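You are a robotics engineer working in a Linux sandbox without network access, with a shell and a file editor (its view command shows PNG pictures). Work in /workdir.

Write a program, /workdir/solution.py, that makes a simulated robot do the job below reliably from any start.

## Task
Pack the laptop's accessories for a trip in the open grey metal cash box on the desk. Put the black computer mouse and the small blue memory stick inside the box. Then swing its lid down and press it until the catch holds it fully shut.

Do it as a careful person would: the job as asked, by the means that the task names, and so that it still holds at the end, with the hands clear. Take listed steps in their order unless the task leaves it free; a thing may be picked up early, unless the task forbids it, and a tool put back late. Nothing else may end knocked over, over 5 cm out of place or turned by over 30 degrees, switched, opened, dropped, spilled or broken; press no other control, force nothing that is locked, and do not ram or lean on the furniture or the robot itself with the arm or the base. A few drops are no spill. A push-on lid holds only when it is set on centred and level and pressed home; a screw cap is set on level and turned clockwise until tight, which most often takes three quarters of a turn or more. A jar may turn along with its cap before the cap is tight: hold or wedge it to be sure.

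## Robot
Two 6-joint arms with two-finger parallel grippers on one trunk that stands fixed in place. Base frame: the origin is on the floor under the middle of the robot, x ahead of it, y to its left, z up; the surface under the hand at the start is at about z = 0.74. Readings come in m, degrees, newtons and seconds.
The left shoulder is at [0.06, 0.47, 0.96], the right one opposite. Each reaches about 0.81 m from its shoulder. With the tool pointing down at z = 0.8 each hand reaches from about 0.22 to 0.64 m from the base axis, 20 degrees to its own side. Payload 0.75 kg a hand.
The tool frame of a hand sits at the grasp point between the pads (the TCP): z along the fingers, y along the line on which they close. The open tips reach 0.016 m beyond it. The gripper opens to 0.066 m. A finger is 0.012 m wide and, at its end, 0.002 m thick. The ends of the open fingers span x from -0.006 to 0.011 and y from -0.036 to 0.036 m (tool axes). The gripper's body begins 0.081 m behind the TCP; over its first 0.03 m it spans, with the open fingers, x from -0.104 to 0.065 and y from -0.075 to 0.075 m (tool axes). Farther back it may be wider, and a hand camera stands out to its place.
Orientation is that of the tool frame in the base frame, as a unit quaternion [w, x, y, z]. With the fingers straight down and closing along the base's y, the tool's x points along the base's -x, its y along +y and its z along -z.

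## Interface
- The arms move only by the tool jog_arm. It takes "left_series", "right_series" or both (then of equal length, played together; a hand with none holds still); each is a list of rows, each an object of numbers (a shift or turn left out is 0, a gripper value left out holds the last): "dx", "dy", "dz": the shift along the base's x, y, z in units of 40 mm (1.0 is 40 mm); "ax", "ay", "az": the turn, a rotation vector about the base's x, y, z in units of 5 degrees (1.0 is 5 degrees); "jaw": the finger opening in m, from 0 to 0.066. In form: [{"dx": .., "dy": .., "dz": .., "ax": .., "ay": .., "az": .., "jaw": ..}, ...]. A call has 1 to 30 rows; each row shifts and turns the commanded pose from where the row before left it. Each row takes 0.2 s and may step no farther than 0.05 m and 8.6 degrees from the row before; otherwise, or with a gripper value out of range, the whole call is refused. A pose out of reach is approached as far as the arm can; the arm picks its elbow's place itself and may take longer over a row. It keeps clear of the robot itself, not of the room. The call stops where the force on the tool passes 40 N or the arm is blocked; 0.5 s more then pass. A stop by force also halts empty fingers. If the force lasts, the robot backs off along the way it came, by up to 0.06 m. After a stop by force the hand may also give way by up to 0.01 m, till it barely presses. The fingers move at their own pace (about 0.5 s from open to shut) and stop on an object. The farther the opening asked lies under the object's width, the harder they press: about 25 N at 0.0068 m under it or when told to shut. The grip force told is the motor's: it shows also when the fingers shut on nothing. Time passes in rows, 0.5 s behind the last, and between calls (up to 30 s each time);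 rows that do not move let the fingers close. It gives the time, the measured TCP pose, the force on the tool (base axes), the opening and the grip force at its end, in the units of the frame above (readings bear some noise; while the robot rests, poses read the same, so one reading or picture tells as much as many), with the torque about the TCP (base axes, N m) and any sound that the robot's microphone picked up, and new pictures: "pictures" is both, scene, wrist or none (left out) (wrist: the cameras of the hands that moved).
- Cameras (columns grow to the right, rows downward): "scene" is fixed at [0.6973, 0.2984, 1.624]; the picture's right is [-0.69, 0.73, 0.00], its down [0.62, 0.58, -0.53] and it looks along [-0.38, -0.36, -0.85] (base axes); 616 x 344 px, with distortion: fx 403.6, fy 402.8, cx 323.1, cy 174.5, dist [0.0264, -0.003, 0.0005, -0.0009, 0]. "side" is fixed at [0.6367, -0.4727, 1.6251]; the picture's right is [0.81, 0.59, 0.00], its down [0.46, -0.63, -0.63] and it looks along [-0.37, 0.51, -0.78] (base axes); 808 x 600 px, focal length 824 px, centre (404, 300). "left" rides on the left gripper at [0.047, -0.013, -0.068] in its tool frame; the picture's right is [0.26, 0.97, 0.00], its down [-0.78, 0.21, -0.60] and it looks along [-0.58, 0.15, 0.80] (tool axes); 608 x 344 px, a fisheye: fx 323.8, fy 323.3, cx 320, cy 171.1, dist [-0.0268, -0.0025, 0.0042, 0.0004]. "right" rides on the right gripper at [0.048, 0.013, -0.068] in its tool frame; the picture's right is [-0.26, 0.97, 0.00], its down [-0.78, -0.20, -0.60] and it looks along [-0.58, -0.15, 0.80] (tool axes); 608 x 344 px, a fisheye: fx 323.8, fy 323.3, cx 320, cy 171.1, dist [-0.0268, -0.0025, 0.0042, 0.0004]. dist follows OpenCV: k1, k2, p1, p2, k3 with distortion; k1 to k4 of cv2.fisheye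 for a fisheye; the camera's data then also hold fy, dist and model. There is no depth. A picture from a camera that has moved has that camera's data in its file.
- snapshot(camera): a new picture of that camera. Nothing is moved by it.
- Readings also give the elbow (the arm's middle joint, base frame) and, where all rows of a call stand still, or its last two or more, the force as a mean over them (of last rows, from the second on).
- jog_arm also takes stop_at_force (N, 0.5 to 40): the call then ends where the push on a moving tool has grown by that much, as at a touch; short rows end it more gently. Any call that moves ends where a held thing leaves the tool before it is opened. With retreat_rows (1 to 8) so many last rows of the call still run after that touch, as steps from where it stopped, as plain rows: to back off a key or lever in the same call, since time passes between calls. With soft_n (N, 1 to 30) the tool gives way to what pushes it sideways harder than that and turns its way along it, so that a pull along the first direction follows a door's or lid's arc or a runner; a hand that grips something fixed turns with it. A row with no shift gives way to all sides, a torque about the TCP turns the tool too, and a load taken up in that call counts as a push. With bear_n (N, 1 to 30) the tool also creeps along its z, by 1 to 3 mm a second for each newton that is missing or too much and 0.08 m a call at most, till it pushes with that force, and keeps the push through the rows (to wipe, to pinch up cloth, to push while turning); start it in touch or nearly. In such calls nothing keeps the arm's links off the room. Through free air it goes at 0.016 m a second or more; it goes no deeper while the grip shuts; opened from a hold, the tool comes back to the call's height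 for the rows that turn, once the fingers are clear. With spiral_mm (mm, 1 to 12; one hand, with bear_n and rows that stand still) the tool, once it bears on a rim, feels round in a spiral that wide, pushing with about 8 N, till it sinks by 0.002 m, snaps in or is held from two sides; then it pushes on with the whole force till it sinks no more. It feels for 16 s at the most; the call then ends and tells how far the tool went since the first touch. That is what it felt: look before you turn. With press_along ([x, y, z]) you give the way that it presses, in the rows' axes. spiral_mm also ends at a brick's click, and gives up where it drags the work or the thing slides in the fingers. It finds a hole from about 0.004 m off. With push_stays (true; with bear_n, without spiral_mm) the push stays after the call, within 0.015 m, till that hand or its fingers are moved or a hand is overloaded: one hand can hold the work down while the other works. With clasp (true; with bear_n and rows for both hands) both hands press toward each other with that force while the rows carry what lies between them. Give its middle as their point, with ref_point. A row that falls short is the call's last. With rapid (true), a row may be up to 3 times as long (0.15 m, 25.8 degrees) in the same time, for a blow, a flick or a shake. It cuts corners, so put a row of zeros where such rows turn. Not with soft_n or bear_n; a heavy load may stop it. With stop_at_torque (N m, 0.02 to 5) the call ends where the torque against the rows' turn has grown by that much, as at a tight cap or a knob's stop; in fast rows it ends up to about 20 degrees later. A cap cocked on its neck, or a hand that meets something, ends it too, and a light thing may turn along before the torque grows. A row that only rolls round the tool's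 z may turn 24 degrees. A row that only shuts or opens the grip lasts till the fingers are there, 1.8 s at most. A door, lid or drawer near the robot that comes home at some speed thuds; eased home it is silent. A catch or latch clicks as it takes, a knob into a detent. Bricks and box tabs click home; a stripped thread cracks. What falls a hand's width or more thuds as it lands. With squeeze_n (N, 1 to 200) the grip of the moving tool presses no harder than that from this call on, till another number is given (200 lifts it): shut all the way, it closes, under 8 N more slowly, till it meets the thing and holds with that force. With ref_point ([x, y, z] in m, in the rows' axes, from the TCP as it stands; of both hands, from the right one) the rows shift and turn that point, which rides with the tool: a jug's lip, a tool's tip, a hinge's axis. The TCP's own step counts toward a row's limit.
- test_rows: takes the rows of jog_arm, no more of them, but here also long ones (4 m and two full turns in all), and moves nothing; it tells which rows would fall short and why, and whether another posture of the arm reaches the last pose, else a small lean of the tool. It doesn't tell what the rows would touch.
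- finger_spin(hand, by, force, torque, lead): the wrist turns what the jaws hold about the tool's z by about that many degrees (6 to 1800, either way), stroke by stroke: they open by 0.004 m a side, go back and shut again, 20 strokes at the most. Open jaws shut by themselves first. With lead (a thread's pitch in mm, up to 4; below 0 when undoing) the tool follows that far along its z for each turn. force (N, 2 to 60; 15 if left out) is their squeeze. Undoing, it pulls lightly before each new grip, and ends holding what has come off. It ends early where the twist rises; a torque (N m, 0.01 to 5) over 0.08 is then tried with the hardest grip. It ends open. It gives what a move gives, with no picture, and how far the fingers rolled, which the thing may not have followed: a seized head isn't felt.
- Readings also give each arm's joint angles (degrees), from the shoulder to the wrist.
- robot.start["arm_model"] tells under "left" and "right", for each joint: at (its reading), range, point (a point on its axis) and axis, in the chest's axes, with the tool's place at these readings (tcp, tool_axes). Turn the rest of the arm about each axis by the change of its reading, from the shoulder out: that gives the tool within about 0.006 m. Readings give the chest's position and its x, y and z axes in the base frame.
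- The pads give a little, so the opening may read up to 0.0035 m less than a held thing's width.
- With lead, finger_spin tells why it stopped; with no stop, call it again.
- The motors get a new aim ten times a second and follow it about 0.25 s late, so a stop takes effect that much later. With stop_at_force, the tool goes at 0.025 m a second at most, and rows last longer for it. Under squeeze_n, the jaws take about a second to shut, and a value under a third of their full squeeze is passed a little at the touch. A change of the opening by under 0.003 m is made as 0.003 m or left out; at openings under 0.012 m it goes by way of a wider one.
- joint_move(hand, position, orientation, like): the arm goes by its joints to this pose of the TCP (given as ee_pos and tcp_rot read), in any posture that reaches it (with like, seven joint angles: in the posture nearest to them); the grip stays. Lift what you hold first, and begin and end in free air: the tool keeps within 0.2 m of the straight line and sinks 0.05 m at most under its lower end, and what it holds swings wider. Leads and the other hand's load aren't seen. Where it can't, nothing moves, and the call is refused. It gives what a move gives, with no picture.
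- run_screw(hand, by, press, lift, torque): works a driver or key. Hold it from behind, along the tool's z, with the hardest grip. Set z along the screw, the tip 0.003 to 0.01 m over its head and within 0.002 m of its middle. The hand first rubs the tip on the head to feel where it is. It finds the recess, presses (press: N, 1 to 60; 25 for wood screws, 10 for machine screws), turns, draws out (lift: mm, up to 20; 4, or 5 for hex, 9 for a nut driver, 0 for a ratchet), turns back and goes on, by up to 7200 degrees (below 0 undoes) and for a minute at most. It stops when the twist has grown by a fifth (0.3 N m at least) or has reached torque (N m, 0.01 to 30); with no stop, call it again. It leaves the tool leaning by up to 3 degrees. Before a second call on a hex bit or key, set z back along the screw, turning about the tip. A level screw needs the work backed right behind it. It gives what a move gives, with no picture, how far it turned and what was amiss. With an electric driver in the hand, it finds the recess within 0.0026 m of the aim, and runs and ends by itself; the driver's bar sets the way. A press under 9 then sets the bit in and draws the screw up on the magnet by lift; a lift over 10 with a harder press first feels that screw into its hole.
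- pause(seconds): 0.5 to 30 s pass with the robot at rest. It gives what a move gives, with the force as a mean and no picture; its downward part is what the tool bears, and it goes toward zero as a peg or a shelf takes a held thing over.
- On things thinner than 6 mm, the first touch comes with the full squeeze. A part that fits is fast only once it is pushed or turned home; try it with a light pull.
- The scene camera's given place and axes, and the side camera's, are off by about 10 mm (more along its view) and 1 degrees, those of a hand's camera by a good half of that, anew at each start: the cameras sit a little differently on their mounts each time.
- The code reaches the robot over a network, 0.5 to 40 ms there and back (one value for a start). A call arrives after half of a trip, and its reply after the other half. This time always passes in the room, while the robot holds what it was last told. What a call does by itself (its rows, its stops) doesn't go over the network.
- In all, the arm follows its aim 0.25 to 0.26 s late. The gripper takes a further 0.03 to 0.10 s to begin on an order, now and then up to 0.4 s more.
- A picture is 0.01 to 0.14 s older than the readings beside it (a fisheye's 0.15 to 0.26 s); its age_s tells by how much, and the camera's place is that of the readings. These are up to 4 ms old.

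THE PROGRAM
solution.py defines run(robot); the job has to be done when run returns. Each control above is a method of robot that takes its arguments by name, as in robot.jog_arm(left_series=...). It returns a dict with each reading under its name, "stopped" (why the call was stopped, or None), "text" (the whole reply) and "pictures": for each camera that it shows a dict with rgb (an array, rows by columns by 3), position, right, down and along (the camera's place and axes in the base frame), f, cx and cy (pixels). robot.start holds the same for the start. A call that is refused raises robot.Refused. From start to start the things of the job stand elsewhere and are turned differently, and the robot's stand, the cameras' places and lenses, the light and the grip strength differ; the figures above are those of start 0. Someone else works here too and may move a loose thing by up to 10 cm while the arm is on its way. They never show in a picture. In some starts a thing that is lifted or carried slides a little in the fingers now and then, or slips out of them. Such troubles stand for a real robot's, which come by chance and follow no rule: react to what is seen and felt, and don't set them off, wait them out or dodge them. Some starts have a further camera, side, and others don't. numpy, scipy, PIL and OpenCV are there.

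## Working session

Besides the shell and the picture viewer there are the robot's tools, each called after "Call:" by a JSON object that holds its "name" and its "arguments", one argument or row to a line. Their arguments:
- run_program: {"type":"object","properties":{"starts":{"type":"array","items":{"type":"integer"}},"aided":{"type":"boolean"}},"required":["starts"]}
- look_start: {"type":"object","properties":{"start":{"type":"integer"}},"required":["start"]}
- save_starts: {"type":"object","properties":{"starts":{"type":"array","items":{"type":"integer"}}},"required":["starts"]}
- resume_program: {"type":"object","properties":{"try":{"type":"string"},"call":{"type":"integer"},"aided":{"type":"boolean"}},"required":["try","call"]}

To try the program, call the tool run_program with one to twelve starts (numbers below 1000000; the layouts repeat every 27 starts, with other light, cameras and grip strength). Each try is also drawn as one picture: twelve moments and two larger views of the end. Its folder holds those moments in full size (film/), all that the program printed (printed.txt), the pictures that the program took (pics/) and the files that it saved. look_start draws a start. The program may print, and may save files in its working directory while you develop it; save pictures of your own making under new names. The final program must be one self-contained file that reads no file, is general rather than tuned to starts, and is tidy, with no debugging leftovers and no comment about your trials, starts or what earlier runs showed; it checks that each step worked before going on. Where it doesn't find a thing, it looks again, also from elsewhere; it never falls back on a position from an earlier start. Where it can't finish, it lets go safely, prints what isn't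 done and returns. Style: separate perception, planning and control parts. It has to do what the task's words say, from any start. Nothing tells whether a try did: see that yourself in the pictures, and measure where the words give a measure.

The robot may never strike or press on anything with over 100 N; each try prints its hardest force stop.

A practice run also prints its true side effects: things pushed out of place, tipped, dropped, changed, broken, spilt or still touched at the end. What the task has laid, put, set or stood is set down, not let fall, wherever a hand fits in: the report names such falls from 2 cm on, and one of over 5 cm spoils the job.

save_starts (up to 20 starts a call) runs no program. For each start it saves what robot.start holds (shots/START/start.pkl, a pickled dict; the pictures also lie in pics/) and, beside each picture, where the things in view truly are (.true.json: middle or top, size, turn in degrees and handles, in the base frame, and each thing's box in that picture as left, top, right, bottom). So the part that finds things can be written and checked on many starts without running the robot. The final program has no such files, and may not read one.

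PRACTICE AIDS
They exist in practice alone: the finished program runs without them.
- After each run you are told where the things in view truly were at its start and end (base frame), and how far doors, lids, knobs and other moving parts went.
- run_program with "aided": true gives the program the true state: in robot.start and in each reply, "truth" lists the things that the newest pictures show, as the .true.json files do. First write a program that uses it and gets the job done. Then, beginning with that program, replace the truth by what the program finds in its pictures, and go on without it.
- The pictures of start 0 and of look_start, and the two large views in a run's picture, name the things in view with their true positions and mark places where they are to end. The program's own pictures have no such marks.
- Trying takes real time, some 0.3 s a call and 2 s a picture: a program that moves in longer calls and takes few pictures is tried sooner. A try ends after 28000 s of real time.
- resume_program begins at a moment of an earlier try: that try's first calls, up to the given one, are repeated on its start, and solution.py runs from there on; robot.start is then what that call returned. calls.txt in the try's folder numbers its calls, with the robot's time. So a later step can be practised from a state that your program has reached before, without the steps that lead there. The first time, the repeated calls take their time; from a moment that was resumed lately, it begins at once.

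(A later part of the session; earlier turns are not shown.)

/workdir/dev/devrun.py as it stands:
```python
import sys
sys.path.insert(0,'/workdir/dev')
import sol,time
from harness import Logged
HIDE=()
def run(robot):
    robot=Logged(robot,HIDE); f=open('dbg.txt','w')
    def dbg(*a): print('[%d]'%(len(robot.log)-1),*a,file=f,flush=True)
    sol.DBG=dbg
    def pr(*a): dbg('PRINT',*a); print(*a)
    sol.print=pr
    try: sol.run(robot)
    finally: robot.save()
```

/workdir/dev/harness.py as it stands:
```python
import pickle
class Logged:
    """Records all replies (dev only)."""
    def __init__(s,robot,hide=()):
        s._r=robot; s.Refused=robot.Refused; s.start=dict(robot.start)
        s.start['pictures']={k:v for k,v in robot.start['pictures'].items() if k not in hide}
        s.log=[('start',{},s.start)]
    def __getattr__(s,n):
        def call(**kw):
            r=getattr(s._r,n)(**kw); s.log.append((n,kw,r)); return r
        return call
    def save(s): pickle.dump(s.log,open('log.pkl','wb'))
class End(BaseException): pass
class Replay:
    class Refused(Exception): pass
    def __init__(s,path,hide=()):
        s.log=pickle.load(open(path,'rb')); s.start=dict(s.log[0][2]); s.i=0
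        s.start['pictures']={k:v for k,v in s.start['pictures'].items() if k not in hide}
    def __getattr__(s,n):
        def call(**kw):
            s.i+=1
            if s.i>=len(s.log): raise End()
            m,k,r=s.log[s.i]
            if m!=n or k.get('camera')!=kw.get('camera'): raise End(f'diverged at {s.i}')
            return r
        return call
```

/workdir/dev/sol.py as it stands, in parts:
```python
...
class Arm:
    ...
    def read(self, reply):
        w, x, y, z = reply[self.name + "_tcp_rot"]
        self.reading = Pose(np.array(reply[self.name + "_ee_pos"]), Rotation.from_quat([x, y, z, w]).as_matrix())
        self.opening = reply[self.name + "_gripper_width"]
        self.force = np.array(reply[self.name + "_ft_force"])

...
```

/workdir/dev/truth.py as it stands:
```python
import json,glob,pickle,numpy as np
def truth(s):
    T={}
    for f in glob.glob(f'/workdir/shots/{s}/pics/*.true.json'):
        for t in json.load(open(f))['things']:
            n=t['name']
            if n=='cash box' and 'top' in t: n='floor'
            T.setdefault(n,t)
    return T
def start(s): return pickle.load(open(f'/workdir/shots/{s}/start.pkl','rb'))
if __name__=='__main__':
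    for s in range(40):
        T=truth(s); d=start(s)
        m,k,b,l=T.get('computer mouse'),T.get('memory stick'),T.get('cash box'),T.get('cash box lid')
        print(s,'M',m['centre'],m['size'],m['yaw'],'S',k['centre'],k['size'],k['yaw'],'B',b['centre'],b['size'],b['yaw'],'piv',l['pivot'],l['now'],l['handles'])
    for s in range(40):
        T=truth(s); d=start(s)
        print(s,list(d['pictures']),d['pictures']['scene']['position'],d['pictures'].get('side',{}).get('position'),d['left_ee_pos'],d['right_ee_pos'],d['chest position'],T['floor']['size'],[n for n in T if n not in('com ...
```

```bash
cd /workdir && cat dev/parts/60_job.py
```

```text
# =============================================================================
# The job
# =============================================================================

class Job:
    """Looks the desk over, packs both things and shuts the lid, checking each step."""
    # Places that a hand looks at to see the whole desk.
    SURVEY = (("left", (0.42, -0.1)), ("left", (0.3, 0.12)), ("left", (0.58, 0.08)), ("left", (0.5, 0.33)),
              ("right", (0.42, -0.22)), ("right", (0.58, -0.1)), ("right", (0.35, -0.05)))

    def __init__(self, robot):
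        self.rig, self.desk = Rig(robot), Desk()
        self.models = {name: arm.model for name, arm in self.rig.arms.items()}
        self.viewpoints = []
        self.load = None  # the arm, the thing and the grasp, while a thing is held

    # --- moving about --------------------------------------------------------

    def room(self, arm):
        """The arm's room with what it holds and with the other arm in it."""
        _, thing, grasp = self.load if self.load and self.load[0] is arm else (None, None, None)
        spheres = loaded_spheres(thing, grasp.lean) if thing else hand_spheres(arm.opening)
        other = self.rig.other(arm)
        blocks = [self.desk.obstacles(without=thing)]
        if not self.is_parked(other):
            centres, radii = arm_spheres(other.model, other.joints, hand_spheres(other.opening))
            blocks.append(Blocks(centres, np.tile(np.eye(3), (len(radii), 1, 1)), 0 * centres, radii + 0.01))
        return Room(arm.model, spheres, Blocks.joined(blocks))

    @staticmethod
    def is_parked(arm):
        return np.abs(arm.joints - parked(arm.model)).max() < 8 * DEG

    def travel(self, arm, joints):
        loaded = bool(self.load) and self.load[0] is arm
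        for _ in range(3):
            path = plan_path(self.room(arm), arm.joints, joints, loaded)
            if path is not None and (arm.follow(path, pace=0.7 if loaded else 1.0, sag=0.015 if loaded else 0.008)
                                     or np.abs(arm.joints - joints).max() < 6 * DEG):
                return
            self.withdraw(arm)
        raise Trouble(f"there is no clear way for the {arm.name} arm")

    def park(self, arm):
        if not self.is_parked(arm):
            self.travel(arm, parked(arm.model))

    def take_turn(self, hand):
        """The arm of that name, with the other one out of its way."""
        arm = self.rig.arms[hand]
        self.park(self.rig.other(arm))
        return arm

    def open_hand(self, arm, opening):
        if abs(arm.opening - opening) > 0.004:
            arm.grip(opening)

    # --- looking -------------------------------------------------------------

    def look_at(self, hand, place, distance=0.43, afresh=False):
        """A shot of a place on the desk by a hand camera, as a list; empty if the hand can't get to see it."""
        arm = self.take_turn(hand)
        self.open_hand(arm, FULL_OPEN)
        target = np.r_[place[:2], DESK_Z + 0.02]
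        joints = plan_look(self.room(arm), arm.eye, arm.joints, target, distance, self.viewpoints if afresh else ())
        if joints is None:
            return []
        self.travel(arm, joints)
        self.viewpoints.append(arm.eye.camera(arm.pose).position)
        shot = self.rig.shot(hand)
        arm.eye.learn(shot.rgb)
        return [shot]

    def look_around(self, afresh):
        shots = [shot for hand, place in self.SURVEY for shot in self.look_at(hand, place, afresh=afresh)]
        self.park(self.rig.arms["right"])
        return shots + self.rig.fixed_shots()

    def views(self, shots, known=None):
        return [self.rig.view(shot, known) for shot in shots]

    def nearer_hand(self, place):
        return min(HANDS, key=lambda hand: np.linalg.norm(self.models[hand].shoulder[:2] - place[:2]))

    def survey(self):
        """Finds the box, gauges the cameras on it and finds everything else."""
        desk, shots = self.desk, []
        for arm in self.rig.arms.values():
            arm.eye.learn(self.rig.robot.start["pictures"][arm.name]["rgb"])
        for afresh in (False, True):
            shots += self.look_around(afresh)
            if desk.box is None:
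                self.gauge_on_box(shots)
            if desk.box is None:
                continue
            for shape in BYSTANDERS:
                if shape not in desk.bystanders:
                    known = Blocks.joined([OPEN_BOX.bulk.at(desk.box)] + desk.standing())
                    spot = find_bystander(shape, self.views(shots, known), DESK_ZONE, known)
                    if spot is not None:
                        desk.bystanders[shape] = spot
            if len(desk.bystanders) == len(BYSTANDERS):
                break
        if desk.box is None:
            raise Trouble("the cash box was not found")
        desk.explored = True
        views = self.views(shots)
        for thing in (MOUSE, STICK):
            self.note(thing, find_thing(thing, views, desk.hiding(), DESK_ZONE))
        DBG("survey", desk.box.round(3), {k.name: v.round(3) for k, v in (desk.bystanders | desk.things).items()},
            [(a.eye.support, (a.model.tilt / DEG).round(1)) for a in self.rig.arms.values()])

    def gauge_on_box(self, shots):
        views = self.views(shots)
        spot = find_box(OPEN_BOX, views, DESK_ZONE)
        found = None if spot is None else fit_box(OPEN_BOX, views, spot)
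        if found:
            self.rig.correct(*found)
            self.desk.box = found[1].spot

    def note(self, thing, state):
        """Takes down where a thing lies; returns whether there was anything to take down."""
        if state is None:
            return False
        inside = self.desk.depth_in_box(state) > 0
        self.desk.things[thing] = np.r_[state[:3], BOX_FLOOR if inside else 0.0]
        if not inside:
            self.desk.stood_on.append(state[:2])
        return True

    def search(self, thing, doubted):
        """Looks for a thing that is not where it was expected: from afar, near its last place, then all over."""
        last = self.desk.things.pop(thing, None)
        looks = [(self.nearer_hand(place), place) for place in (last, self.desk.box) if place is not None]
        shots = []
        for hand, place in looks + 2 * list(self.SURVEY):
            shots += self.look_at(hand, place, afresh=len(shots) > len(self.SURVEY))
            if len(shots) == 1:
                shots += self.rig.fixed_shots()
            if self.note(thing, find_thing(thing, self.views(shots), self.desk.hiding(), DESK_ZONE, doubted)):
                return
        raise Trouble(f"the {thing.name} was not found")

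    def look_closely(self, arm, thing, expected):
        """The thing's state as the hand's camera sees it from near by, or None."""
        view, hiding = self.rig.view(self.rig.shot(arm.name)), self.desk.hiding()
        expected = np.r_[expected[:3], self.desk.things[thing][3]]
        sighting = fit_thing(thing, view, hiding, expected, 0.4 * thing.half[1], least_shown=0.55)
        if sighting.support < 0.7:
            state = find_thing(thing, [view], hiding, zone_around(expected, 0.14))
            if state is None:
                return sighting.state if sighting.support > 0.55 else None
            state[2:] = expected[2] + wrap(state[2] - expected[2], np.pi), expected[3]
            sighting = fit_thing(thing, view, hiding, state, 0.2 * thing.half[1])
        DBG("  close %s support %.2f" % (((sighting.state - expected) * [1e3, 1e3, 1 / DEG, 1e3]).round(1), sighting.support))
        return sighting.state

    def box_has_moved(self, shots):
        """Checks the box's spot on these shots, and follows it if it is no longer there."""
        desk, views = self.desk, self.views(shots)
        found = fit_box(desk.box_shape, views, desk.box)
        if not found or found[1].supports.max() < 0.5:
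            spot = find_box(desk.box_shape, views, zone_around(desk.box, 0.14))
            other = None if spot is None else fit_box(desk.box_shape, views, spot)
            if other and other[1].supports.max() > max(0.45, found[1].supports.max() + 0.1 if found else 0):
                found = other
        DBG("  box check", found and (((found[1].spot - desk.box) * [1e3, 1e3, 1 / DEG]).round(1), found[1].supports.round(2)))
        if not found or found[1].supports.max() < 0.45:
            return False
        spot = found[1].spot
        if np.abs(placed(OPEN_BOX.footprint, spot) - placed(OPEN_BOX.footprint, desk.box)).max() < 0.012:
            return False
        for thing, state in desk.things.items():
            if desk.is_packed(thing):
                state[:3] = *placed(unplaced(np.r_[state[:2], DESK_Z], desk.box)[None], spot)[0, :2], \
                    state[2] + spot[2] - desk.box[2]
        desk.box = spot
        return True

    # --- packing -------------------------------------------------------------

    def choose_grasp(self, planner, failed):
        """The best grasp out of which there is a clear way to the thing's destination."""
        thing, state = planner.thing, self.desk.things[planner.thing]
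        for grasp in planner.grasps(state, failed)[:12]:
            model = self.models[grasp.hand]
            ends = [holding_pose(thing, grasp.lean, end)
                    for end in (np.r_[state[:2], grasp.yaw, state[3]], planner.destination(grasp))]
            ends = [model.joints(end.shifted(LIFT * upward(end))) for end in ends]
            if plan_path(Room(model, loaded_spheres(thing, grasp.lean), planner.obstacles), *ends, True) is not None:
                return grasp
        raise Trouble(f"the {thing.name} lies where no hand can take it")

    def pick_up(self, thing, grasp, doubted, leniency):
        """Homes in on the thing by the hand's camera, grips and lifts it; False if it lies elsewhere by now."""
        arm, planned = self.take_turn(grasp.hand), self.desk.things[thing]
        state = np.r_[planned[:2], grasp.yaw, planned[3]]
        goal = holding_pose(thing, grasp.lean, state)
        self.open_hand(arm, thing.opening)
        self.travel(arm, arm.model.joints(goal.shifted(-APPROACH * goal.R[:, 2])))
        for back in (APPROACH, 0.05, 0.036):
            arm.settle(goal.shifted(-back * goal.R[:, 2]), tolerance=0.004)
            state = self.look_closely(arm, thing, state)
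            if state is None:
                doubted.append(planned)
                self.withdraw(arm)
                self.search(thing, doubted)
                return False
            if np.linalg.norm(state[:2] - planned[:2]) > 0.02 or abs(wrap(state[2] - grasp.yaw)) > 12 * DEG:
                self.note(thing, state)
                return False
            goal = holding_pose(thing, grasp.lean, state)
        self.note(thing, state)
        way, up = goal.R[:, 2], upward(goal)
        arm.settle(goal.shifted(-back * way), tolerance=0.0015)
        short = arm.feel_for(goal, way)
        DBG("  touch short %.1f" % (short * 1e3))
        arm.back_off(way)
        if short > 0.011:
            raise Trouble(f"the fingers did not get down beside the {thing.name}")
        arm.grip(0.0)
        DBG("  grip", arm.opening, (arm.error(goal)[0] @ goal.R * 1e3).round(1))
        if not arm.holds(thing) or arm.opening < thing.firm_grip - leniency:
            raise Trouble(f"the fingers got no firm grip on the {thing.name}")
        self.load = arm, thing, grasp
        arm.shift(LIFT * up)
        if not arm.holds(thing):
            raise Trouble(f"the {thing.name} slipped out")
        return True

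    def carry_over(self, state):
        """Takes the held thing to above the state; returns the pose in which it will rest there."""
        arm, thing, grasp = self.load
        goal = holding_pose(thing, grasp.lean, state)
        self.travel(arm, arm.model.joints(goal.shifted(LIFT * upward(goal))))
        return goal

    def lower(self, goal):
        """Lowers the held thing until it rests; returns how far above the goal that is."""
        arm, up = self.load[0], upward(goal)
        arm.settle(goal.shifted(LIFT * up), tolerance=0.003)
        short = arm.feel_for(goal, -up)
        DBG("  rests short %.1f" % (short * 1e3), arm.opening)
        arm.back_off(-up)
        return short

    def let_go(self, state):
        arm, thing, _ = self.load
        arm.grip(min(thing.opening, 2 * thing.half[1] + 0.012))
        self.load = None
        self.note(thing, state)
        arm.shift(LIFT * upward(arm.pose))

    def deliver(self, planner, shunned):
        """Puts the held thing at its best destination, trying others if that fails."""
        arm, thing, grasp = self.load
        for _ in range(4):
            state = planner.destination(grasp)
            if state is None:
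                break
            DBG(" to", state.round(3), "in box" if self.desk.depth_in_box(state) > 0 else "relay")
            goal = self.carry_over(state)
            if not self.box_has_moved(self.rig.fixed_shots()):
                short = self.lower(goal)
                if short < 0.02:
                    return self.let_go(state)
                print(f"Trying another place: the {thing.name} met something on its way down.")
                arm.shift((LIFT - short) * upward(goal))
                shunned.append(state)
            planner = MovePlanner(self.models, self.desk, thing, shunned)
        raise Trouble(f"no place was found for the {thing.name}")

    def withdraw(self, arm):
        """Takes a hand that is low over the desk up and away from whatever it is at."""
        low = DESK_Z + 0.1 - arm.pose.p[2]
        if low > 0:
            arm.shift(low * upward(arm.pose))

    def free_hands(self):
        """After a trouble: sets down what is still held, opens the fingers and lifts them clear."""
        if self.load:
            arm, thing, grasp = self.load
            origin = np.r_[self.desk.things[thing][:2], grasp.yaw, self.desk.things[thing][3]]
            if arm.holds(thing):
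                self.lower(self.carry_over(origin))
                self.let_go(origin)
            else:
                self.load = None
                self.desk.things[thing][:2] = arm.pose.p[:2]
        for arm in self.rig.arms.values():
            if arm.pose.p[2] < DESK_Z + 0.06:
                self.open_hand(arm, max(arm.opening + 0.012, STICK.opening) if arm.opening < 0.05 else FULL_OPEN)
            self.withdraw(arm)

    def pack(self, thing):
        """Moves the thing, once or more often, until it is seen to lie in the box."""
        failed, shunned, doubted, lost = [], [], [], thing not in self.desk.things
        for _ in range(10):
            grasp = None
            if lost:
                self.search(thing, doubted)
            if self.desk.is_packed(thing):
                return
            try:
                planner = MovePlanner(self.models, self.desk, thing, shunned)
                grasp, lost = self.choose_grasp(planner, failed), False
                DBG(thing.name, self.desk.things[thing].round(3), grasp.hand, (LEANS[grasp.lean] / DEG).round(), round(grasp.yaw / DEG))
                if self.pick_up(thing, grasp, doubted, leniency=0.0015 * len(failed)):
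                    self.deliver(planner, shunned)
                    arm = self.rig.arms[grasp.hand]
                    lost = not self.note(thing, self.look_closely(arm, thing, self.desk.things[thing]))
            except Trouble as trouble:
                print(f"Trying again: {trouble}.")
                failed += [grasp] if grasp else []
                self.free_hands()
                lost = True
        if lost or not self.desk.is_packed(thing):
            raise Trouble(f"the {thing.name} could not be put into the box")

    def check_contents(self):
        """Looks into the box, and takes down where both things lie."""
        shots = self.look_at(self.nearer_hand(self.desk.box), self.desk.box, distance=0.33)
        self.box_has_moved(shots + self.rig.fixed_shots())
        for thing in (MOUSE, STICK):
            state = find_thing(thing, self.views(shots), self.desk.hiding(), zone_around(self.desk.box, 0.15))
            DBG("  contents", thing.name, None if state is None else state.round(3))
            if not self.note(thing, state):
                self.search(thing, [])

    def fill_box(self):
        """Packs both things; one that can't be had at first is tried again after the other."""
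        for _ in range(3):
            for thing in self.desk.unpacked():
                try:
                    self.pack(thing)
                except Trouble as trouble:
                    print(f"Left for later: {trouble}.")
                    self.free_hands()
            self.check_contents()
            if not self.desk.unpacked():
                return
        raise Trouble("packing failed again and again")

    # --- the lid -------------------------------------------------------------

    def reach_for_stroke(self, plan):
        """Plans a stroke and takes a shut hand to its first pose, anew if the box has moved meanwhile."""
        for _ in range(3):
            stroke = plan(self.models, self.desk)
            if stroke is None:
                break
            arm, poses = self.take_turn(stroke[0]), stroke[1]
            DBG(plan.__name__, arm.name, poses[0].p.round(3), poses[0].R[:, 2].round(2))
            self.open_hand(arm, 0.0)
            self.travel(arm, arm.model.joints(poses[0]))
            if not self.box_has_moved(self.rig.fixed_shots()):
                arm.settle(poses[0], tolerance=0.004)
                return arm, poses
        raise Trouble("no hand can reach the lid")

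    def lid_is_down(self, hand):
        views = self.views(self.look_at(hand, self.desk.box, distance=0.4) + self.rig.fixed_shots())
        fits = [fit_box(shape, views, self.desk.box) for shape in (SHUT_BOX, OPEN_BOX)]
        shut, still_open = (np.sum((found[1].supports - 0.3).clip(0) ** 2) if found else 0 for found in fits)
        DBG("  lid", [found and found[1].supports.round(2) for found in fits])
        return shut > max(still_open, 0.02)

    def swing_lid(self):
        arm, poses = self.reach_for_stroke(plan_swing)
        arm.follow(np.array([arm.model.joints(pose) for pose in poses]), pace=0.4)
        arm.rest(1.0)
        DBG("  swung", arm.clicks, (arm.error(poses[-1])[0] * 1e3).round())
        return arm

    def press_lid(self, force):
        arm, (_, top, _) = self.reach_for_stroke(plan_press)
        arm.feel_for(top, -UP)
        arm.press_down(force)
        DBG("  pressed", arm.clicks, round((arm.pose.p[2] - top.p[2]) * 1e3, 1), arm.force)
        arm.back_off(-UP, 0.06)

    def clicks(self):
        return sum(arm.clicks for arm in self.rig.arms.values())

    def shut_lid(self):
        """Swings the lid down and presses it until the catch is heard or felt to hold."""
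        earlier = self.clicks()
        for _ in range(3):
            try:
                arm = self.swing_lid()
                if self.clicks() > earlier or self.lid_is_down(arm.name):
                    break
            except Trouble as trouble:
                print(f"Trying again: {trouble}.")
        else:
            raise Trouble("the lid did not come down")
        self.desk.box_shape = SHUT_BOX
        for force in (20, 26, 30):
            try:
                self.press_lid(force)
            except Trouble as trouble:
                print(f"Trying again: {trouble}.")
                self.free_hands()
                continue
            if self.clicks() > earlier and self.lid_is_down(self.nearer_hand(self.desk.box)):
                return
        raise Trouble("the catch was not heard to hold the lid")

    def clear_away(self):
        self.free_hands()
        for arm in self.rig.arms.values():
            self.park(arm)


def run(robot):
    job = Job(robot)
    try:
        job.survey()
        job.fill_box()
        job.shut_lid()
        print("Done: the mouse and the memory stick are in the box and its lid is shut.")
    except Trouble as trouble:
        undone = [f"the {thing.name} is not in the box" for thing in job.desk.unpacked()] + ["the lid is not latched"]
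        print(f"Not done, since {trouble}: {'; '.join(undone)}.")
    try:
        job.clear_away()
    except Trouble as trouble:
        print(f"The hands could not be taken clear: {trouble}.")
```

```bash
cd /workdir && cat dev/parts/20_views.py dev/parts/24_things.py dev/parts/30_desk.py
```

```text
# =============================================================================
# Perception: pictures, edges and the hand cameras
# =============================================================================

def sample(image, pixels, smooth=True):
    """Values of an image at pixels of any shape; zero outside the image."""
    flat = pixels.reshape(-1, 2).astype(np.float32)
    padded = np.resize(flat, (len(flat) // 1024 + 1, 1024, 2)) if len(flat) else np.zeros((1, 1, 2), np.float32)
    values = cv2.remap(image, padded, None, cv2.INTER_LINEAR if smooth else cv2.INTER_NEAREST)
    return values.reshape((-1,) + image.shape[2:])[:len(flat)].reshape(pixels.shape[:-1] + image.shape[2:])


def normals_in_picture(camera, points, tangents):
    """Pixels of points on edges, and the edges' unit normals there."""
    pixels = camera.project(points)
    along = unit(camera.project(points + 0.001 * tangents) - pixels)
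    return pixels, np.stack([-along[..., 1], along[..., 0]], -1)


def robust_fit(residuals, start, prior, spread, steps=3):
    """Gauss-Newton fit that discounts residuals beyond 1; returns parameters and covariance."""
    x = np.array(start, float)
    information = np.diag(1 / spread ** 2) if np.ndim(spread) == 1 else np.linalg.inv(spread)
    for _ in range(steps):
        r = residuals(x)
        jacobian = np.stack([(residuals(x + step) - r) / 1e-5 for step in np.eye(len(x)) * 1e-5], -1)
        weighted = jacobian.T / (1 + r * r)
        normal = weighted @ jacobian + information
        x -= np.linalg.solve(normal, weighted @ r + information @ (x - prior))
    return x, np.linalg.inv(normal)


def dark_rim(grey, pixels, outward, reach):
    """Near each pixel, the sharpest step from dark to bright along its outward normal.

    Returns the steps' pixels and whether each is a clear one.
    """
    offsets = np.arange(-reach - 2, reach + 2.1, 0.5)
    line = pixels[:, None] + offsets[:, None] * outward[:, None]
    values = sample(grey, line)
    inside, outside = values[:, :-8], values[:, 8:]
    rise = values[:, 6:-2] - values[:, 2:-6]
    contrast = (outside - inside) / (outside + inside + 15)
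    best = np.argmax(rise * np.clip(contrast, 0, 0.4) * np.exp(-0.5 * (offsets[4:-4] / reach) ** 2), 1)
    rows = np.arange(len(pixels))
    return line[rows, best + 4], (contrast[rows, best] > 0.2) & (inside[rows, best] > 0)


def finger_edges(opening, back):
    """Outline of both fingers as a hand camera sees it: points, tangents and outward directions."""
    points, tangents, outward = [], [], []
    across = np.linspace(0.0013, 0.0072, 8)
    for side in (-1, 1):
        mirror = np.array([1, side, 1])
        for start, way, lengths, out in (
                ([-0.0022, 0, TIP[2]], [-0.354, 0.098, -1], back[::-1], [-1, 0, 0]),
                ([-0.0022, 0, TIP[2]], [1, 0, 0], across, [0, -1, 0]),
                ([0.0076, 0.0021, TIP[2]], [0.204, 0.426, -1], back, [1, 1, 0])):
            points.append((np.add(start, [0, opening / 2, 0]) + np.outer(lengths, way)) * mirror)
            tangents.append(np.tile(way * mirror, (len(lengths), 1)))
            outward.append(np.tile(out * mirror, (len(lengths), 1)))
    return np.concatenate(points), unit(np.concatenate(tangents)), np.concatenate(outward)


class HandEye:
    """Where a hand's camera sits on the tool, measured on the outline of the open fingers."""
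    SPREAD = np.array([0.008] * 3 + [0.005] * 3)

    def __init__(self, data, pose):
        given = Camera(data)
        position = (given.position - pose.p) @ pose.R
        self.nominal = given.at(position, pose.R.T @ given.axes, position)
        self.change = np.zeros(6)
        self.support = 0.0
        self.brightest = np.zeros(data["rgb"].shape[:2], np.float32)

    @property
    def mount(self):
        return self.nominal.nudged(self.change)

    def camera(self, pose):
        return self.mount.at(pose.p + pose.R @ self.mount.position, pose.R @ self.mount.axes, pose.p)

    def learn(self, rgb):
        """Adds a picture with empty, fully open fingers; only they are dark in all of these."""
        self.brightest = np.maximum(self.brightest, cv2.GaussianBlur(rgb.mean(2, dtype=np.float32), (0, 0), 0.7))
        points, tangents, outward = finger_edges(FULL_OPEN, np.linspace(0.002, 0.04, 14))
        trials = [self._fit(change, points, tangents, outward)
                  for change in [self.change] + self._guesses(points, tangents, outward)]
        self.support, self.change = max(trials, key=lambda trial: trial[0])

    def _outline(self, camera, points, tangents, outward):
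        pixels, normals = normals_in_picture(camera, points, tangents)
        facing = np.sum((camera.project(points + 0.001 * outward) - pixels) * normals, -1, keepdims=True)
        return pixels, normals * np.sign(facing)

    def _guesses(self, points, tangents, outward):
        if self.support > 0.9:
            return []
        shifts = grid(*[np.arange(-0.014, 0.0141, 0.00175)] * 3)
        pixels, normals = self._outline(self.nominal, points - shifts[:, None], tangents, outward)
        bright, dark = (sample(self.brightest, pixels + side * normals) for side in (5, -5))
        score = np.clip((bright - dark) / (bright + dark + 15), -0.2, 0.5).mean(1)
        return [np.r_[0, 0, 0, shifts[i]] for i in np.argsort(-score)[:3]]

    def _fit(self, change, points, tangents, outward):
        for reach in (9, 6, 4, 3):
            pixels, normals = self._outline(self.nominal.nudged(change), points, tangents, outward)
            found, clear = dark_rim(self.brightest, pixels, normals, reach)

            def misses(x):
                return np.sum((self.nominal.nudged(x).project(points) - found) * normals, -1)[clear]
            change, _ = robust_fit(lambda x: misses(x) * 4 / reach, change, np.zeros(6), self.SPREAD)
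        return np.sum(np.abs(misses(change)) < 1) / len(points), change

    def finger_mask(self, opening):
        """The part of the picture that the fingers hide, with a margin."""
        mask = np.zeros(self.brightest.shape, np.uint8)
        outline = self.mount.project(finger_edges(opening, np.linspace(0.001, 0.085, 24))[0])
        for finger in np.split(outline, 2):
            cv2.fillPoly(mask, [np.round(finger).astype(np.int32)], 1)
        margin = 9 if self.support > 0.5 else 31
        return cv2.dilate(mask, cv2.getStructuringElement(cv2.MORPH_ELLIPSE, (margin, margin)))


class View:
    """A picture with its camera, how far off that camera may be, and what is derived from it."""
    DIRECTIONS = 8

    def __init__(self, source, rgb, camera, spread, hidden):
        self.source, self.camera = source, camera
        self.spread = np.repeat(spread, 3)
        self.seen = 1 - hidden
        self.rgb = cv2.GaussianBlur(rgb.astype(np.float32), (0, 0), 0.8)
        self.grey = self.rgb.mean(2) + 0.01
        tone = np.sqrt(self.rgb + 4)
        self.slopes = [cv2.Sobel(tone, -1, 1, 0) / 8, cv2.Sobel(tone, -1, 0, 1) / 8]
        self._edge_maps = {}

    def sees(self, pixels):
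        return sample(self.seen, pixels, smooth=False) > 0

    def pixels_per_metre(self, point):
        return self.camera.focal[0] / np.linalg.norm(point - self.camera.position)

    def doubt(self, point):
        """About how far off this view may place a point."""
        return self.spread[3] + self.spread[0] * np.linalg.norm(point - self.camera.pivot)

    @staticmethod
    def _edge_strength(slope_x, slope_y, normals):
        across = np.linalg.norm(slope_x * normals[..., :1] + slope_y * normals[..., 1:], axis=-1)
        along = np.linalg.norm(slope_y * normals[..., :1] - slope_x * normals[..., 1:], axis=-1)
        return np.maximum(across - 1.5 * along, 0)

    def edge_near(self, pixels, normals, reach):
        """How well an edge with these normals runs within reach of the pixels (about 0 to 1)."""
        size = 2 * int(reach) + 1
        if size not in self._edge_maps:
            maps = []
            for angle in np.arange(self.DIRECTIONS) * np.pi / self.DIRECTIONS:
                strength = self._edge_strength(*self.slopes, np.float32([np.cos(angle), np.sin(angle)]))
                strength = cv2.blur(strength / (strength + 0.4), (3, 3)) * self.seen
                maps.append(cv2.blur(cv2.dilate(strength, np.ones((size, size))), (size, size)))
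            maps = np.array(maps)
            self._edge_maps[size] = (maps - 0.7 * maps.mean(0)) * self.seen
        direction = np.round(np.arctan2(normals[..., 1], normals[..., 0]) * self.DIRECTIONS / np.pi)
        column, row = np.moveaxis(np.clip(pixels + 0.5, 0, self.camera.size - 1).astype(int), -1, 0)
        return self._edge_maps[size][direction.astype(int) % self.DIRECTIONS, row, column] * self.camera.shows(pixels)

    def edge_along(self, pixels, normals, reach):
        """The most fitting edge on each normal: its pixel and a weight (0 where there is none)."""
        offsets = np.arange(-reach, reach + 0.1, 0.5)
        line = pixels[:, None] + offsets[:, None] * normals[:, None]
        strength = self._edge_strength(*(sample(slope, line) for slope in self.slopes), normals[:, None])
        strength *= self.sees(line) & (strength > 0.1)
        peak = np.zeros(strength.shape, bool)
        peak[:, 1:-1] = (strength[:, 1:-1] >= strength[:, :-2]) & (strength[:, 1:-1] > strength[:, 2:])
        weight = peak * strength / (strength + 0.4)
        rows, best = np.arange(len(pixels)), np.argmax(weight * np.exp(-(offsets / reach) ** 2), 1)
        return line[rows, best], weight[rows, best]


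def mask_spheres(mask, camera, centres, radii):
    """Marks where the camera sees these spheres."""
    for centre, radius in zip(centres, radii):
        depth = (centre - camera.position) @ camera.axes[:, 2]
        if depth > radius:
            pixel = np.round(camera.project(centre)).astype(int).tolist()
            cv2.circle(mask, pixel, int(camera.focal[0] * radius / depth), 1, -1)


def mask_blocks(mask, camera, blocks):
    """Marks where the camera sees these blocks."""
    for centre, axes, half, rounding in zip(*blocks):
        points = centre + (grid(*[np.linspace(-1, 1, 4)] * 3) * (half + rounding)) @ axes.T
        pixels = camera.project(points[unit(points - camera.position) @ camera.axes[:, 2] > 0.3])
        if len(pixels):
            cv2.fillConvexPoly(mask, cv2.convexHull(np.round(pixels).astype(np.int32)), 1)


# =============================================================================
# Perception: the mouse and the stick
# =============================================================================

Sighting = namedtuple("Sighting", "state support doubt")


def fit_thing(thing, view, blocks, state, doubt, least_shown=0.75):
    """Fits the thing's outline, starting within about doubt of its place.

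    Its distance is left free in the fit, and then follows from the level on which it lies.
    """
    camera, shade = view.camera, thing.shade(view.rgb).astype(np.float32)
    scale = view.pixels_per_metre(np.r_[state[:2], DESK_Z])
    x, spread = np.array(state, float), np.array([0.02, 0.02, 0.5, 0.004])
    for reach in np.maximum(doubt * scale * np.array([1, 0.7, 0.4, 0.2, 0.1]), 2.5):
        points, normals = thing.outline(camera, x)
        lying = thing.lying(points, x)
        pixels = camera.project(lying)
        shown = view.sees(pixels) & camera.shows(pixels, 4) & ~blocks.hide(lying, camera.position)
        found, clear = dark_rim(shade, pixels, normals, reach)

        def misses(x):
            return np.sum((camera.project(thing.lying(points, x)) - found) * normals, -1)[shown & clear]
        x, _ = robust_fit(lambda x: misses(x) * 3 / reach, x, state, spread)
    matching = np.sum(np.abs(misses(x)) < 0.7 + 0.0004 * scale)
    middle = camera.project(upright(x[0], x[1], DESK_Z + x[3] + thing.half[2]))
    middle = camera.on_level(middle, DESK_Z + state[3] + thing.half[2])
    return Sighting(np.r_[middle[:2], x[2], state[3]], matching / max(shown.sum(), least_shown * len(points)),
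                    view.doubt(middle))


def dark_patches(thing, view, blocks, zone, count):
    """Spots in the zone where the picture, laid flat on the desk, has a dark patch of the thing's form."""
    cell = thing.half[1] / 5
    xs, ys = (np.arange(low, high, cell) for low, high in zone)
    pixels = view.camera.project(grid(xs, ys, [DESK_Z + thing.half[2]])).reshape(len(xs), len(ys), 2)
    shade = sample(thing.shade(view.rgb).astype(np.float32), pixels)
    around = cv2.morphologyEx(shade, cv2.MORPH_CLOSE, np.ones((21, 21)))
    darkness = np.clip(2.5 * (around - shade) / (around + 15) - 0.3, 0, 1) * view.sees(pixels)
    radius = int(thing.half[0] / cell) + 5
    offsets = grid(*[np.arange(-radius, radius + 1) * cell] * 2, [0])
    yaws, scores = np.arange(0, 180, 15) * DEG, []
    for yaw in yaws:
        own = (offsets @ turn_about(2, yaw))[:, :2]
        inner, rim, outer = (np.linalg.norm(own / (thing.half[:2] + grown * cell), axis=1) < 1 for grown in (0, 2, 4.5))
        kernel = inner / inner.sum() - (outer & ~rim) / (outer & ~rim).sum()
        scores.append(cv2.filter2D(darkness.astype(np.float32), -1, kernel.reshape(2 * radius + 1, -1)))
    best = np.max(scores, 0)
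    peaks = np.argwhere((best > 0.3) & (best == cv2.dilate(best, np.ones((15, 15)))))
    spots = [np.array([xs[i], ys[j], yaws[np.argmax([score[i, j] for score in scores])]])
             for i, j in peaks[np.argsort(-best[tuple(peaks.T)])]]
    return [spot for spot in spots
            if not blocks.hide(np.r_[spot[:2], DESK_Z + 2 * thing.half[2]], view.camera.position)][:count]


def find_thing(thing, views, blocks, zone, doubted=()):
    """The state of the thing on which the views agree best, or None; doubted places need more proof."""
    sightings = [fit_thing(thing, view, blocks, np.r_[spot, 0], thing.half[1] / 2)
                 for view in views for spot in dark_patches(thing, view, blocks, zone, 3)]
    sightings = [one for one in sightings if one.support > 0.55]
    groups = [[other for other in sightings
               if np.linalg.norm(other.state[:2] - one.state[:2]) < 0.01 + 1.5 * (one.doubt + other.doubt)]
              for one in sightings]
    merits = [sum(other.support - 0.5 for other in group)
              - 0.6 * sum(np.linalg.norm(one.state[:2] - place[:2]) < 0.025 for place in doubted)
              for one, group in zip(sightings, groups)]
    if not groups or max(merits) < 0.22:
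        return None
    group = groups[np.argmax(merits)]
    return mean_spot([one.state for one in group], [one.support ** 4 / one.doubt ** 2 for one in group], np.pi)


# =============================================================================
# What is known about the desk
# =============================================================================

DESK_ZONE = ((0.17, 0.86), (-0.42, 0.55))  # x and y ranges in which things are looked for
DESK_TOP = Blocks.spanning(upright, (0.16, 0.9), (-0.8, 0.8), (DESK_Z - 0.1, DESK_Z), rounding=0)
PLATFORM = Blocks.spanning(upright, (-0.4, 0.18), (-0.65, 0.65), (0.7, 0.83))  # what the arms stand on
CLEAR_Z = DESK_Z + 0.26  # nothing on or beside a desk is taken to stand taller than this


def unexplored(x_range, y_range, top=CLEAR_Z):
    return Blocks.spanning(upright, x_range, y_range, (DESK_Z, top))


def zone_around(spot, radius):
    return tuple((middle - radius, middle + radius) for middle in spot[:2])


class Desk:
    """Where the box, the things to pack and the bystanders are."""

    def __init__(self):
        self.box, self.box_shape = None, OPEN_BOX
        self.bystanders = {}
        self.things = {}
        self.stood_on = []  # places on which a thing has been seen to lie
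        self.explored = False

    def standing(self):
        return [shape.bulk.at(spot) for shape, spot in self.bystanders.items()]

    def hiding(self):
        return Blocks.joined([self.box_shape.hiding.at(self.box)] + self.standing())

    def surroundings(self, without=None):
        """All that the arms keep clear of, but for the desk top and the box."""
        if not self.explored:
            return [PLATFORM, unexplored((0.16, 0.9), (-0.8, 0.8))]
        (low, high), farthest = DESK_ZONE[1], max([self.box[0] + 0.2] + [s[0] for s in self.bystanders.values()])
        return ([PLATFORM, unexplored((0.3, 0.9), (-0.9, low - 0.08)), unexplored((0.3, 0.9), (high, 0.9)),
                 unexplored((farthest + 0.075, 1.2), (-0.9, 0.9), top=1.6)] + self.standing()
                + [thing.bulk.at(state[:3]) for thing, state in self.things.items()
                   if thing is not without and self.box_shape is OPEN_BOX])

    def obstacles(self, without=None):
        box = [self.box_shape.bulk.at(self.box)] if self.explored else []
        return Blocks.joined(self.surroundings(without) + box)

    def depth_in_box(self, places):
        """How far places (x, y) lie within the box's walls; below zero outside."""
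        own = unplaced(upright(places[..., 0], places[..., 1], DESK_Z), self.box)
        return np.minimum(BOX_HALF_LENGTH - np.abs(own[..., 0]), BOX_BACK - np.abs(own[..., 1]))

    def is_packed(self, thing):
        """Whether the thing lies within the box's walls along its whole length."""
        if thing not in self.things:
            return False
        centres = placed(thing.spheres[:, :3], self.things[thing][:3])
        return self.depth_in_box(centres).min() > 0.75 * thing.half[1] - 0.008

    def unpacked(self):
        return [thing for thing in (MOUSE, STICK) if not self.is_packed(thing)]

    def sure_places(self, margin):
        """Places outside the box that are surely on the desk: those between the things that stand on it."""
        corners = [placed(shape.footprint, spot)[:, :2]
                   for shape, spot in [(OPEN_BOX, self.box), *self.bystanders.items()]]
        hull = cv2.convexHull(np.vstack(corners + self.stood_on).astype(np.float32))
        places = grid(*(np.arange(low, high, 0.025) for low, high in DESK_ZONE))
        within = np.array([cv2.pointPolygonTest(hull, place.tolist(), True) > margin for place in places])
        return places[within & (self.depth_in_box(places) < 0)]
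```

```bash
cd /workdir && cat dev/parts/22_shapes.py; cat dev/brief.sh dev/t7.py dev/t8.py; ls runs
```

```text
# =============================================================================
# Perception: things with sharp edges
# =============================================================================

Fit = namedtuple("Fit", "spot changes supports")


def match_edges(shape, view, camera, spot, reach):
    """Pairs the visible edge points with the picture's edges."""
    points, tangents = shape.visible_edges(spot, camera.position)
    pixels, normals = normals_in_picture(camera, placed(points, spot), tangents @ turn_about(2, spot[2]).T)
    shown = view.sees(pixels) & camera.shows(pixels, 3)
    found, weights = view.edge_along(pixels[shown], normals[shown], reach)
    return points[shown], found, normals[shown], weights


def fit_shape(shape, views, spot, spot_spread, changes, reaches, prior=None):
    """Fits the thing's spot and the views' camera errors together.

    A view's support is the share of its edge points that match, less where few are in view.
    """
    x = np.concatenate([spot, *changes])
    prior = np.r_[spot if prior is None else prior, np.zeros(6 * len(views))]
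    spread = np.concatenate([spot_spread] + [view.spread for view in views])

    def cameras(x):
        return [view.camera.nudged(change) for view, change in zip(views, x[3:].reshape(-1, 6))]

    def misses(x):
        return [np.sum((camera.project(placed(points, x[:3])) - found) * normals, -1)
                for camera, (points, found, normals, _) in zip(cameras(x), matches)]

    for reach in reaches:
        matches = [match_edges(shape, view, camera, x[:3], reach) for view, camera in zip(views, cameras(x))]
        weights = np.concatenate([match[3] for match in matches])
        x, _ = robust_fit(lambda x: np.concatenate(misses(x)) * weights * 3.5 / reach, x, prior, spread, 2)
    supports = [np.sum(np.minimum(2 * match[3], 1) * (np.abs(miss) < 1.2)) / (len(miss) + len(shape.points) / 10)
                for match, miss in zip(matches, misses(x))]
    return Fit(x[:3], list(x[3:].reshape(-1, 6)), np.array(supports))


def edge_scores(view, camera, points, tangents, spots, reach):
    """How many of the edge points have a fitting edge near them, for each of many spots."""
    pixels = camera.project(placed(points, spots))
    along = camera.project(placed(points + 0.001 * tangents, spots)) - pixels
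    return view.edge_near(pixels, np.stack([-along[..., 1], along[..., 0]], -1), reach).sum(-1)


def register(shape, view, spot, spot_spread, trials=2500, kept=5):
    """Fits one view to a thing whose spot is roughly known, from many starting guesses."""
    rng = np.random.default_rng(0)
    points, tangents = (part[::2] for part in shape.visible_edges(spot, view.camera.position))
    spots = spot + rng.normal(size=(trials, 3)) * spot_spread
    changes = rng.normal(size=(trials, 6)) * view.spread
    reach = 5 if view.camera.fisheye else 2
    score = edge_scores(view, view.camera.nudged(changes), points, tangents, spots, reach)
    fits = [fit_shape(shape, [view], spots[i], spot_spread, [changes[i]],
                      (2.5 * reach, 2 * reach, 1.5 * reach, max(reach, 3), 3, 2.5), prior=spot)
            for i in np.argsort(-score)[:kept]]
    return max(fits, key=lambda fit: fit.supports[0])


def likely_spots(shape, views, zone, count, taken=None):
    """The spots in the zone (x and y ranges) at which the views show most of the shape's edges."""
    xs, ys = (np.arange(low, high + shape.step / 2, shape.step) for low, high in zone)
    middle = np.r_[np.mean(zone, 1), DESK_Z]
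    every = len(shape.points) // 70 + 1
    total = np.zeros((len(shape.yaws), len(xs), len(ys)))
    for view in views:
        reach = max(0.45 * shape.step * view.pixels_per_metre(middle), 1)
        for layer, yaw in zip(total, shape.yaws):
            points, tangents = shape.visible_edges(np.r_[middle[:2], yaw], view.camera.position)
            scores = edge_scores(view, view.camera, points[::every], tangents[::every], grid(xs, ys, [yaw]), reach)
            scores = scores.reshape(layer.shape)
            leeway = ndimage.maximum_filter(scores, 2 * round(view.doubt(middle) / shape.step) + 1)
            layer += np.maximum(0.3 * scores + 0.7 * leeway, 0) ** 2
    if taken is not None:
        total *= taken.distance(grid(xs, ys, [DESK_Z + 0.01])).reshape(total.shape[1:]) > 0.025
    peaks = np.argwhere(total == ndimage.maximum_filter(total, (3, 5, 5), mode=("wrap", "nearest", "nearest")))
    peaks = peaks[np.argsort(-total[tuple(peaks.T)])[:count]]
    return [np.array([xs[i], ys[j], shape.yaws[k]]) for k, i, j in peaks]


def mean_spot(spots, weights, period=2 * np.pi):
    spots = np.array(spots)
    yaw = spots[np.argmax(weights), 2]
    spots[:, 2] = yaw + wrap(spots[:, 2] - yaw, period)
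    return np.average(spots, axis=0, weights=weights)


def find_box(shape, views, zone):
    """The spot of the box in views whose cameras may be far off, or None."""
    def trial(spot):
        fits = [register(shape, view, spot, np.array([0.012, 0.012, 4 * DEG]), kept=3) for view in views]
        merits = np.array([max(fit.supports[0] - 0.25, 1e-3) ** 2 for fit in fits])
        return merits.sum(), mean_spot([fit.spot for fit in fits], merits)

    trials = [trial(spot) for spot in likely_spots(shape, views, zone, 4)]
    trials.append(trial(max(trials, key=lambda pair: pair[0])[1] + [0, 0, np.pi]))
    merit, spot = max(trials, key=lambda pair: pair[0])
    return spot if merit > 0.06 else None


def fit_box(shape, views, spot):
    """The views that show the box well, and their common fit; None if there are none."""
    fits = [register(shape, view, spot, np.full(3, 1e-3)) for view in views]
    good = [i for i, fit in enumerate(fits) if fit.supports[0] > 0.3]
    if not good:
        return None
    views = [views[i] for i in good]
    return views, fit_shape(shape, views, spot, np.array([0.03, 0.03, 0.2]), [fits[i].changes[0] for i in good],
                            (4, 3, 2.5))


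def find_bystander(shape, views, zone, taken):
    """The spot of a laptop, mug or the like in views whose cameras are well known, or None."""
    best, most = None, 0.3
    for spot in likely_spots(shape, views, zone, 8, taken):
        fit = fit_shape(shape, views, spot, np.array([0.02, 0.02, 0.2]), [np.zeros(6)] * len(views), (14, 9, 5, 3))
        merit = np.sum(np.maximum(fit.supports - 0.25, 0) ** 2)
        if merit > most:
            best, most = fit.spot, merit
        if most > 0.7:
            break
    return best
#!/bin/bash
for d in "$@"; do echo -n "== ${d##*_} "; grep -v "feel left\|back left\|box check\|survey\|  close\|contents\|PRINT Done" $d/dbg.txt | sed -E 's/^\[[0-9]+\] +//; s/computer mouse \[[^]]*\]/\n M/; s/memory stick \[[^]]*\]/\n S/; s/to \[[^]]*\]/to/; s/plan_swing ([a-z]+).*/\n swing \1/; s/plan_press ([a-z]+).*/press \1/; s/array//g; s/ +/ /g' | tr '\n' ';' | sed 's/; M/\n M/g; s/; S/\n S/g; s/; swing/\n swing/g; s/;;/;/g' | cut -c1-420; echo; done
from surv import *
from truth import start
class R: pass
r=R(); r.start=start(0); rig=Rig(r); M={h:a.model for h,a in rig.arms.items()}
EN={2:[.557,.242],22:[.457,.242],13:[.507,.342],16:[.507,.292]}
def tdesk(s):
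    T=truth(s); d=Desk(); d.box=tspot(s); d.explored=True
    e=None
    for ss in (s,s+27):
        if ss<40 and 'laptop enter key' in truth(ss): e=np.array(truth(ss)['laptop enter key']['centre'][:2])
    if e is None: e=np.array(EN.get(s,[.507,.292]))
    for sh,o in zip(BYSTANDERS,([-.022,.12],[.227,-.104],[.195,-.267])): d.bystanders[sh]=np.r_[e+o,-np.pi/2]
    for th in(MOUSE,STICK): d.things[th]=np.r_[T[th.name]['centre'][:2],T[th.name]['yaw']*DEG,0]; d.stood_on.append(d.things[th][:2])
    return d
if __name__=='__main__':
  for s in map(int,sys.argv[1:]) if len(sys.argv)>1 else range(27):
    d=tdesk(s); line=''; t0=time.time()
    for th in(MOUSE,STICK):
        line+=' | '+th.name[-5:]
        for k in range(3):
            P=MovePlanner(M,d,th,[]); G=P.grasps(d.things[th],[])
            if not G: line+=' NONE'; break
            g=G[0]; st=d.things[th].copy(); st[2]=g.yaw; to=P.destination(g)
            c1=P._stations(g.hand,st[None],True)[0,g.lean]; c2=P._stations(g.hand,to[None],False)[0,g.lean]
            A,B=holding_pose(th,g.lean,st),holding_pose(th,g.lean,to); m=M[g.hand]
            path=plan_path(Room(m,loaded_spheres(th,g.lean),P.obstacles),m.joints(A.shifted(LIFT*upward(A))),m.joints(B.shifted(LIFT*upward(B))),True)
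            d.things[th]=to; line+=' %s(%d,%d) %.1f/%.1f z%s'%(g.hand[0],*np.round(LEANS[g.lean]/DEG),c1,c2,'XX' if path is None else '%.2f'%m.pose(path).p[:,2].max())
            if d.is_packed(th): break
    for f in(plan_swing,plan_press):
        b=f(M,d); line+=' | '+('NONE' if b is None else '%s %d sl%d'%(b[0][0],np.arccos(-b[1][0].R[2,2])/DEG+.5,min(M[b[0]].slack(M[b[0]].joints(p)) for p in b[1])/DEG))
    print(s,line,'%.0fs'%(time.time()-t0),flush=True)
from t7 import *
import sol
sol.LEANS=grid(np.arange(-40, 41, 8), [-9,-4.5, 0,4.5, 9]) * DEG
L=sol.LEANS
for s in map(int,sys.argv[1:]):
    d=tdesk(s); P=MovePlanner(M,d,MOUSE,[]); st=d.things[MOUSE]+np.array([[0,0,0,0],[0,0,np.pi,0]])
    line=''
    for roll in (0,4.5,9):
        sel=np.isclose(np.abs(L[:,1]),roll*DEG); best=(1e9,)
        for h in HANDS:
            c=P._stations(h,st,True); t=c+0.5*(L[:,0]/(30*DEG))**2+P.onward[h].min(0); t[:,~sel]=1e8
            i=np.unravel_index(t.argmin(),t.shape)
            if t[i]<best[0]: best=(t[i],c[i],h[0],L[i[1],0]/DEG,'relay' if P.states[np.argmin(P.onward[h][:,i[1]])][3]==0 else 'box')
        line+=' | %5.1f pick %5.1f %s %3d %5s'%best
    print(s,line,flush=True)
003_start0
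004_start0
005_start3
006_start1
006_start12
006_start6
007_start0
007_start10
007_start14
007_start2
007_start22
007_start24
007_start4
007_start5
007_start7
007_start9
008_start3
009_start54
009_start55
009_start59
009_start64
009_start76
009_start78
010_start0
011_start103
011_start56
011_start59
011_start60
011_start61
011_start91
012_start43
012_start52
012_start53
013_start43
014_start52
```

```bash
cd /workdir && cat > dev/build.py <<'EOF'
import glob,sys,re,ast
src=''.join(open(f).read() for f in sorted(glob.glob('/workdir/dev/parts/*.py')))
open('/workdir/dev/sol.py','w').write(src)
def strip(src):
    drop=set()
    for n in ast.walk(ast.parse(src)):
        if (isinstance(n,ast.Expr) and isinstance(n.value,ast.Call) and getattr(n.value.func,'id','')=='DBG') or (isinstance(n,ast.Assign) and getattr(n.targets[0],'id','')=='DBG'):
            drop|=set(range(n.lineno-1,n.end_lineno))
    out=''.join(l for i,l in enumerate(src.splitlines(True)) if i not in drop)
    assert 'DBG' not in out; compile(out,'solution.py','exec')
    return out
open('/workdir/dev/final.py','w').write(strip(src))
if len(sys.argv)>1: open('/workdir/solution.py','w').write(strip(src))
EOF
python dev/build.py final && wc -l solution.py
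```

```text
1776 solution.py
```

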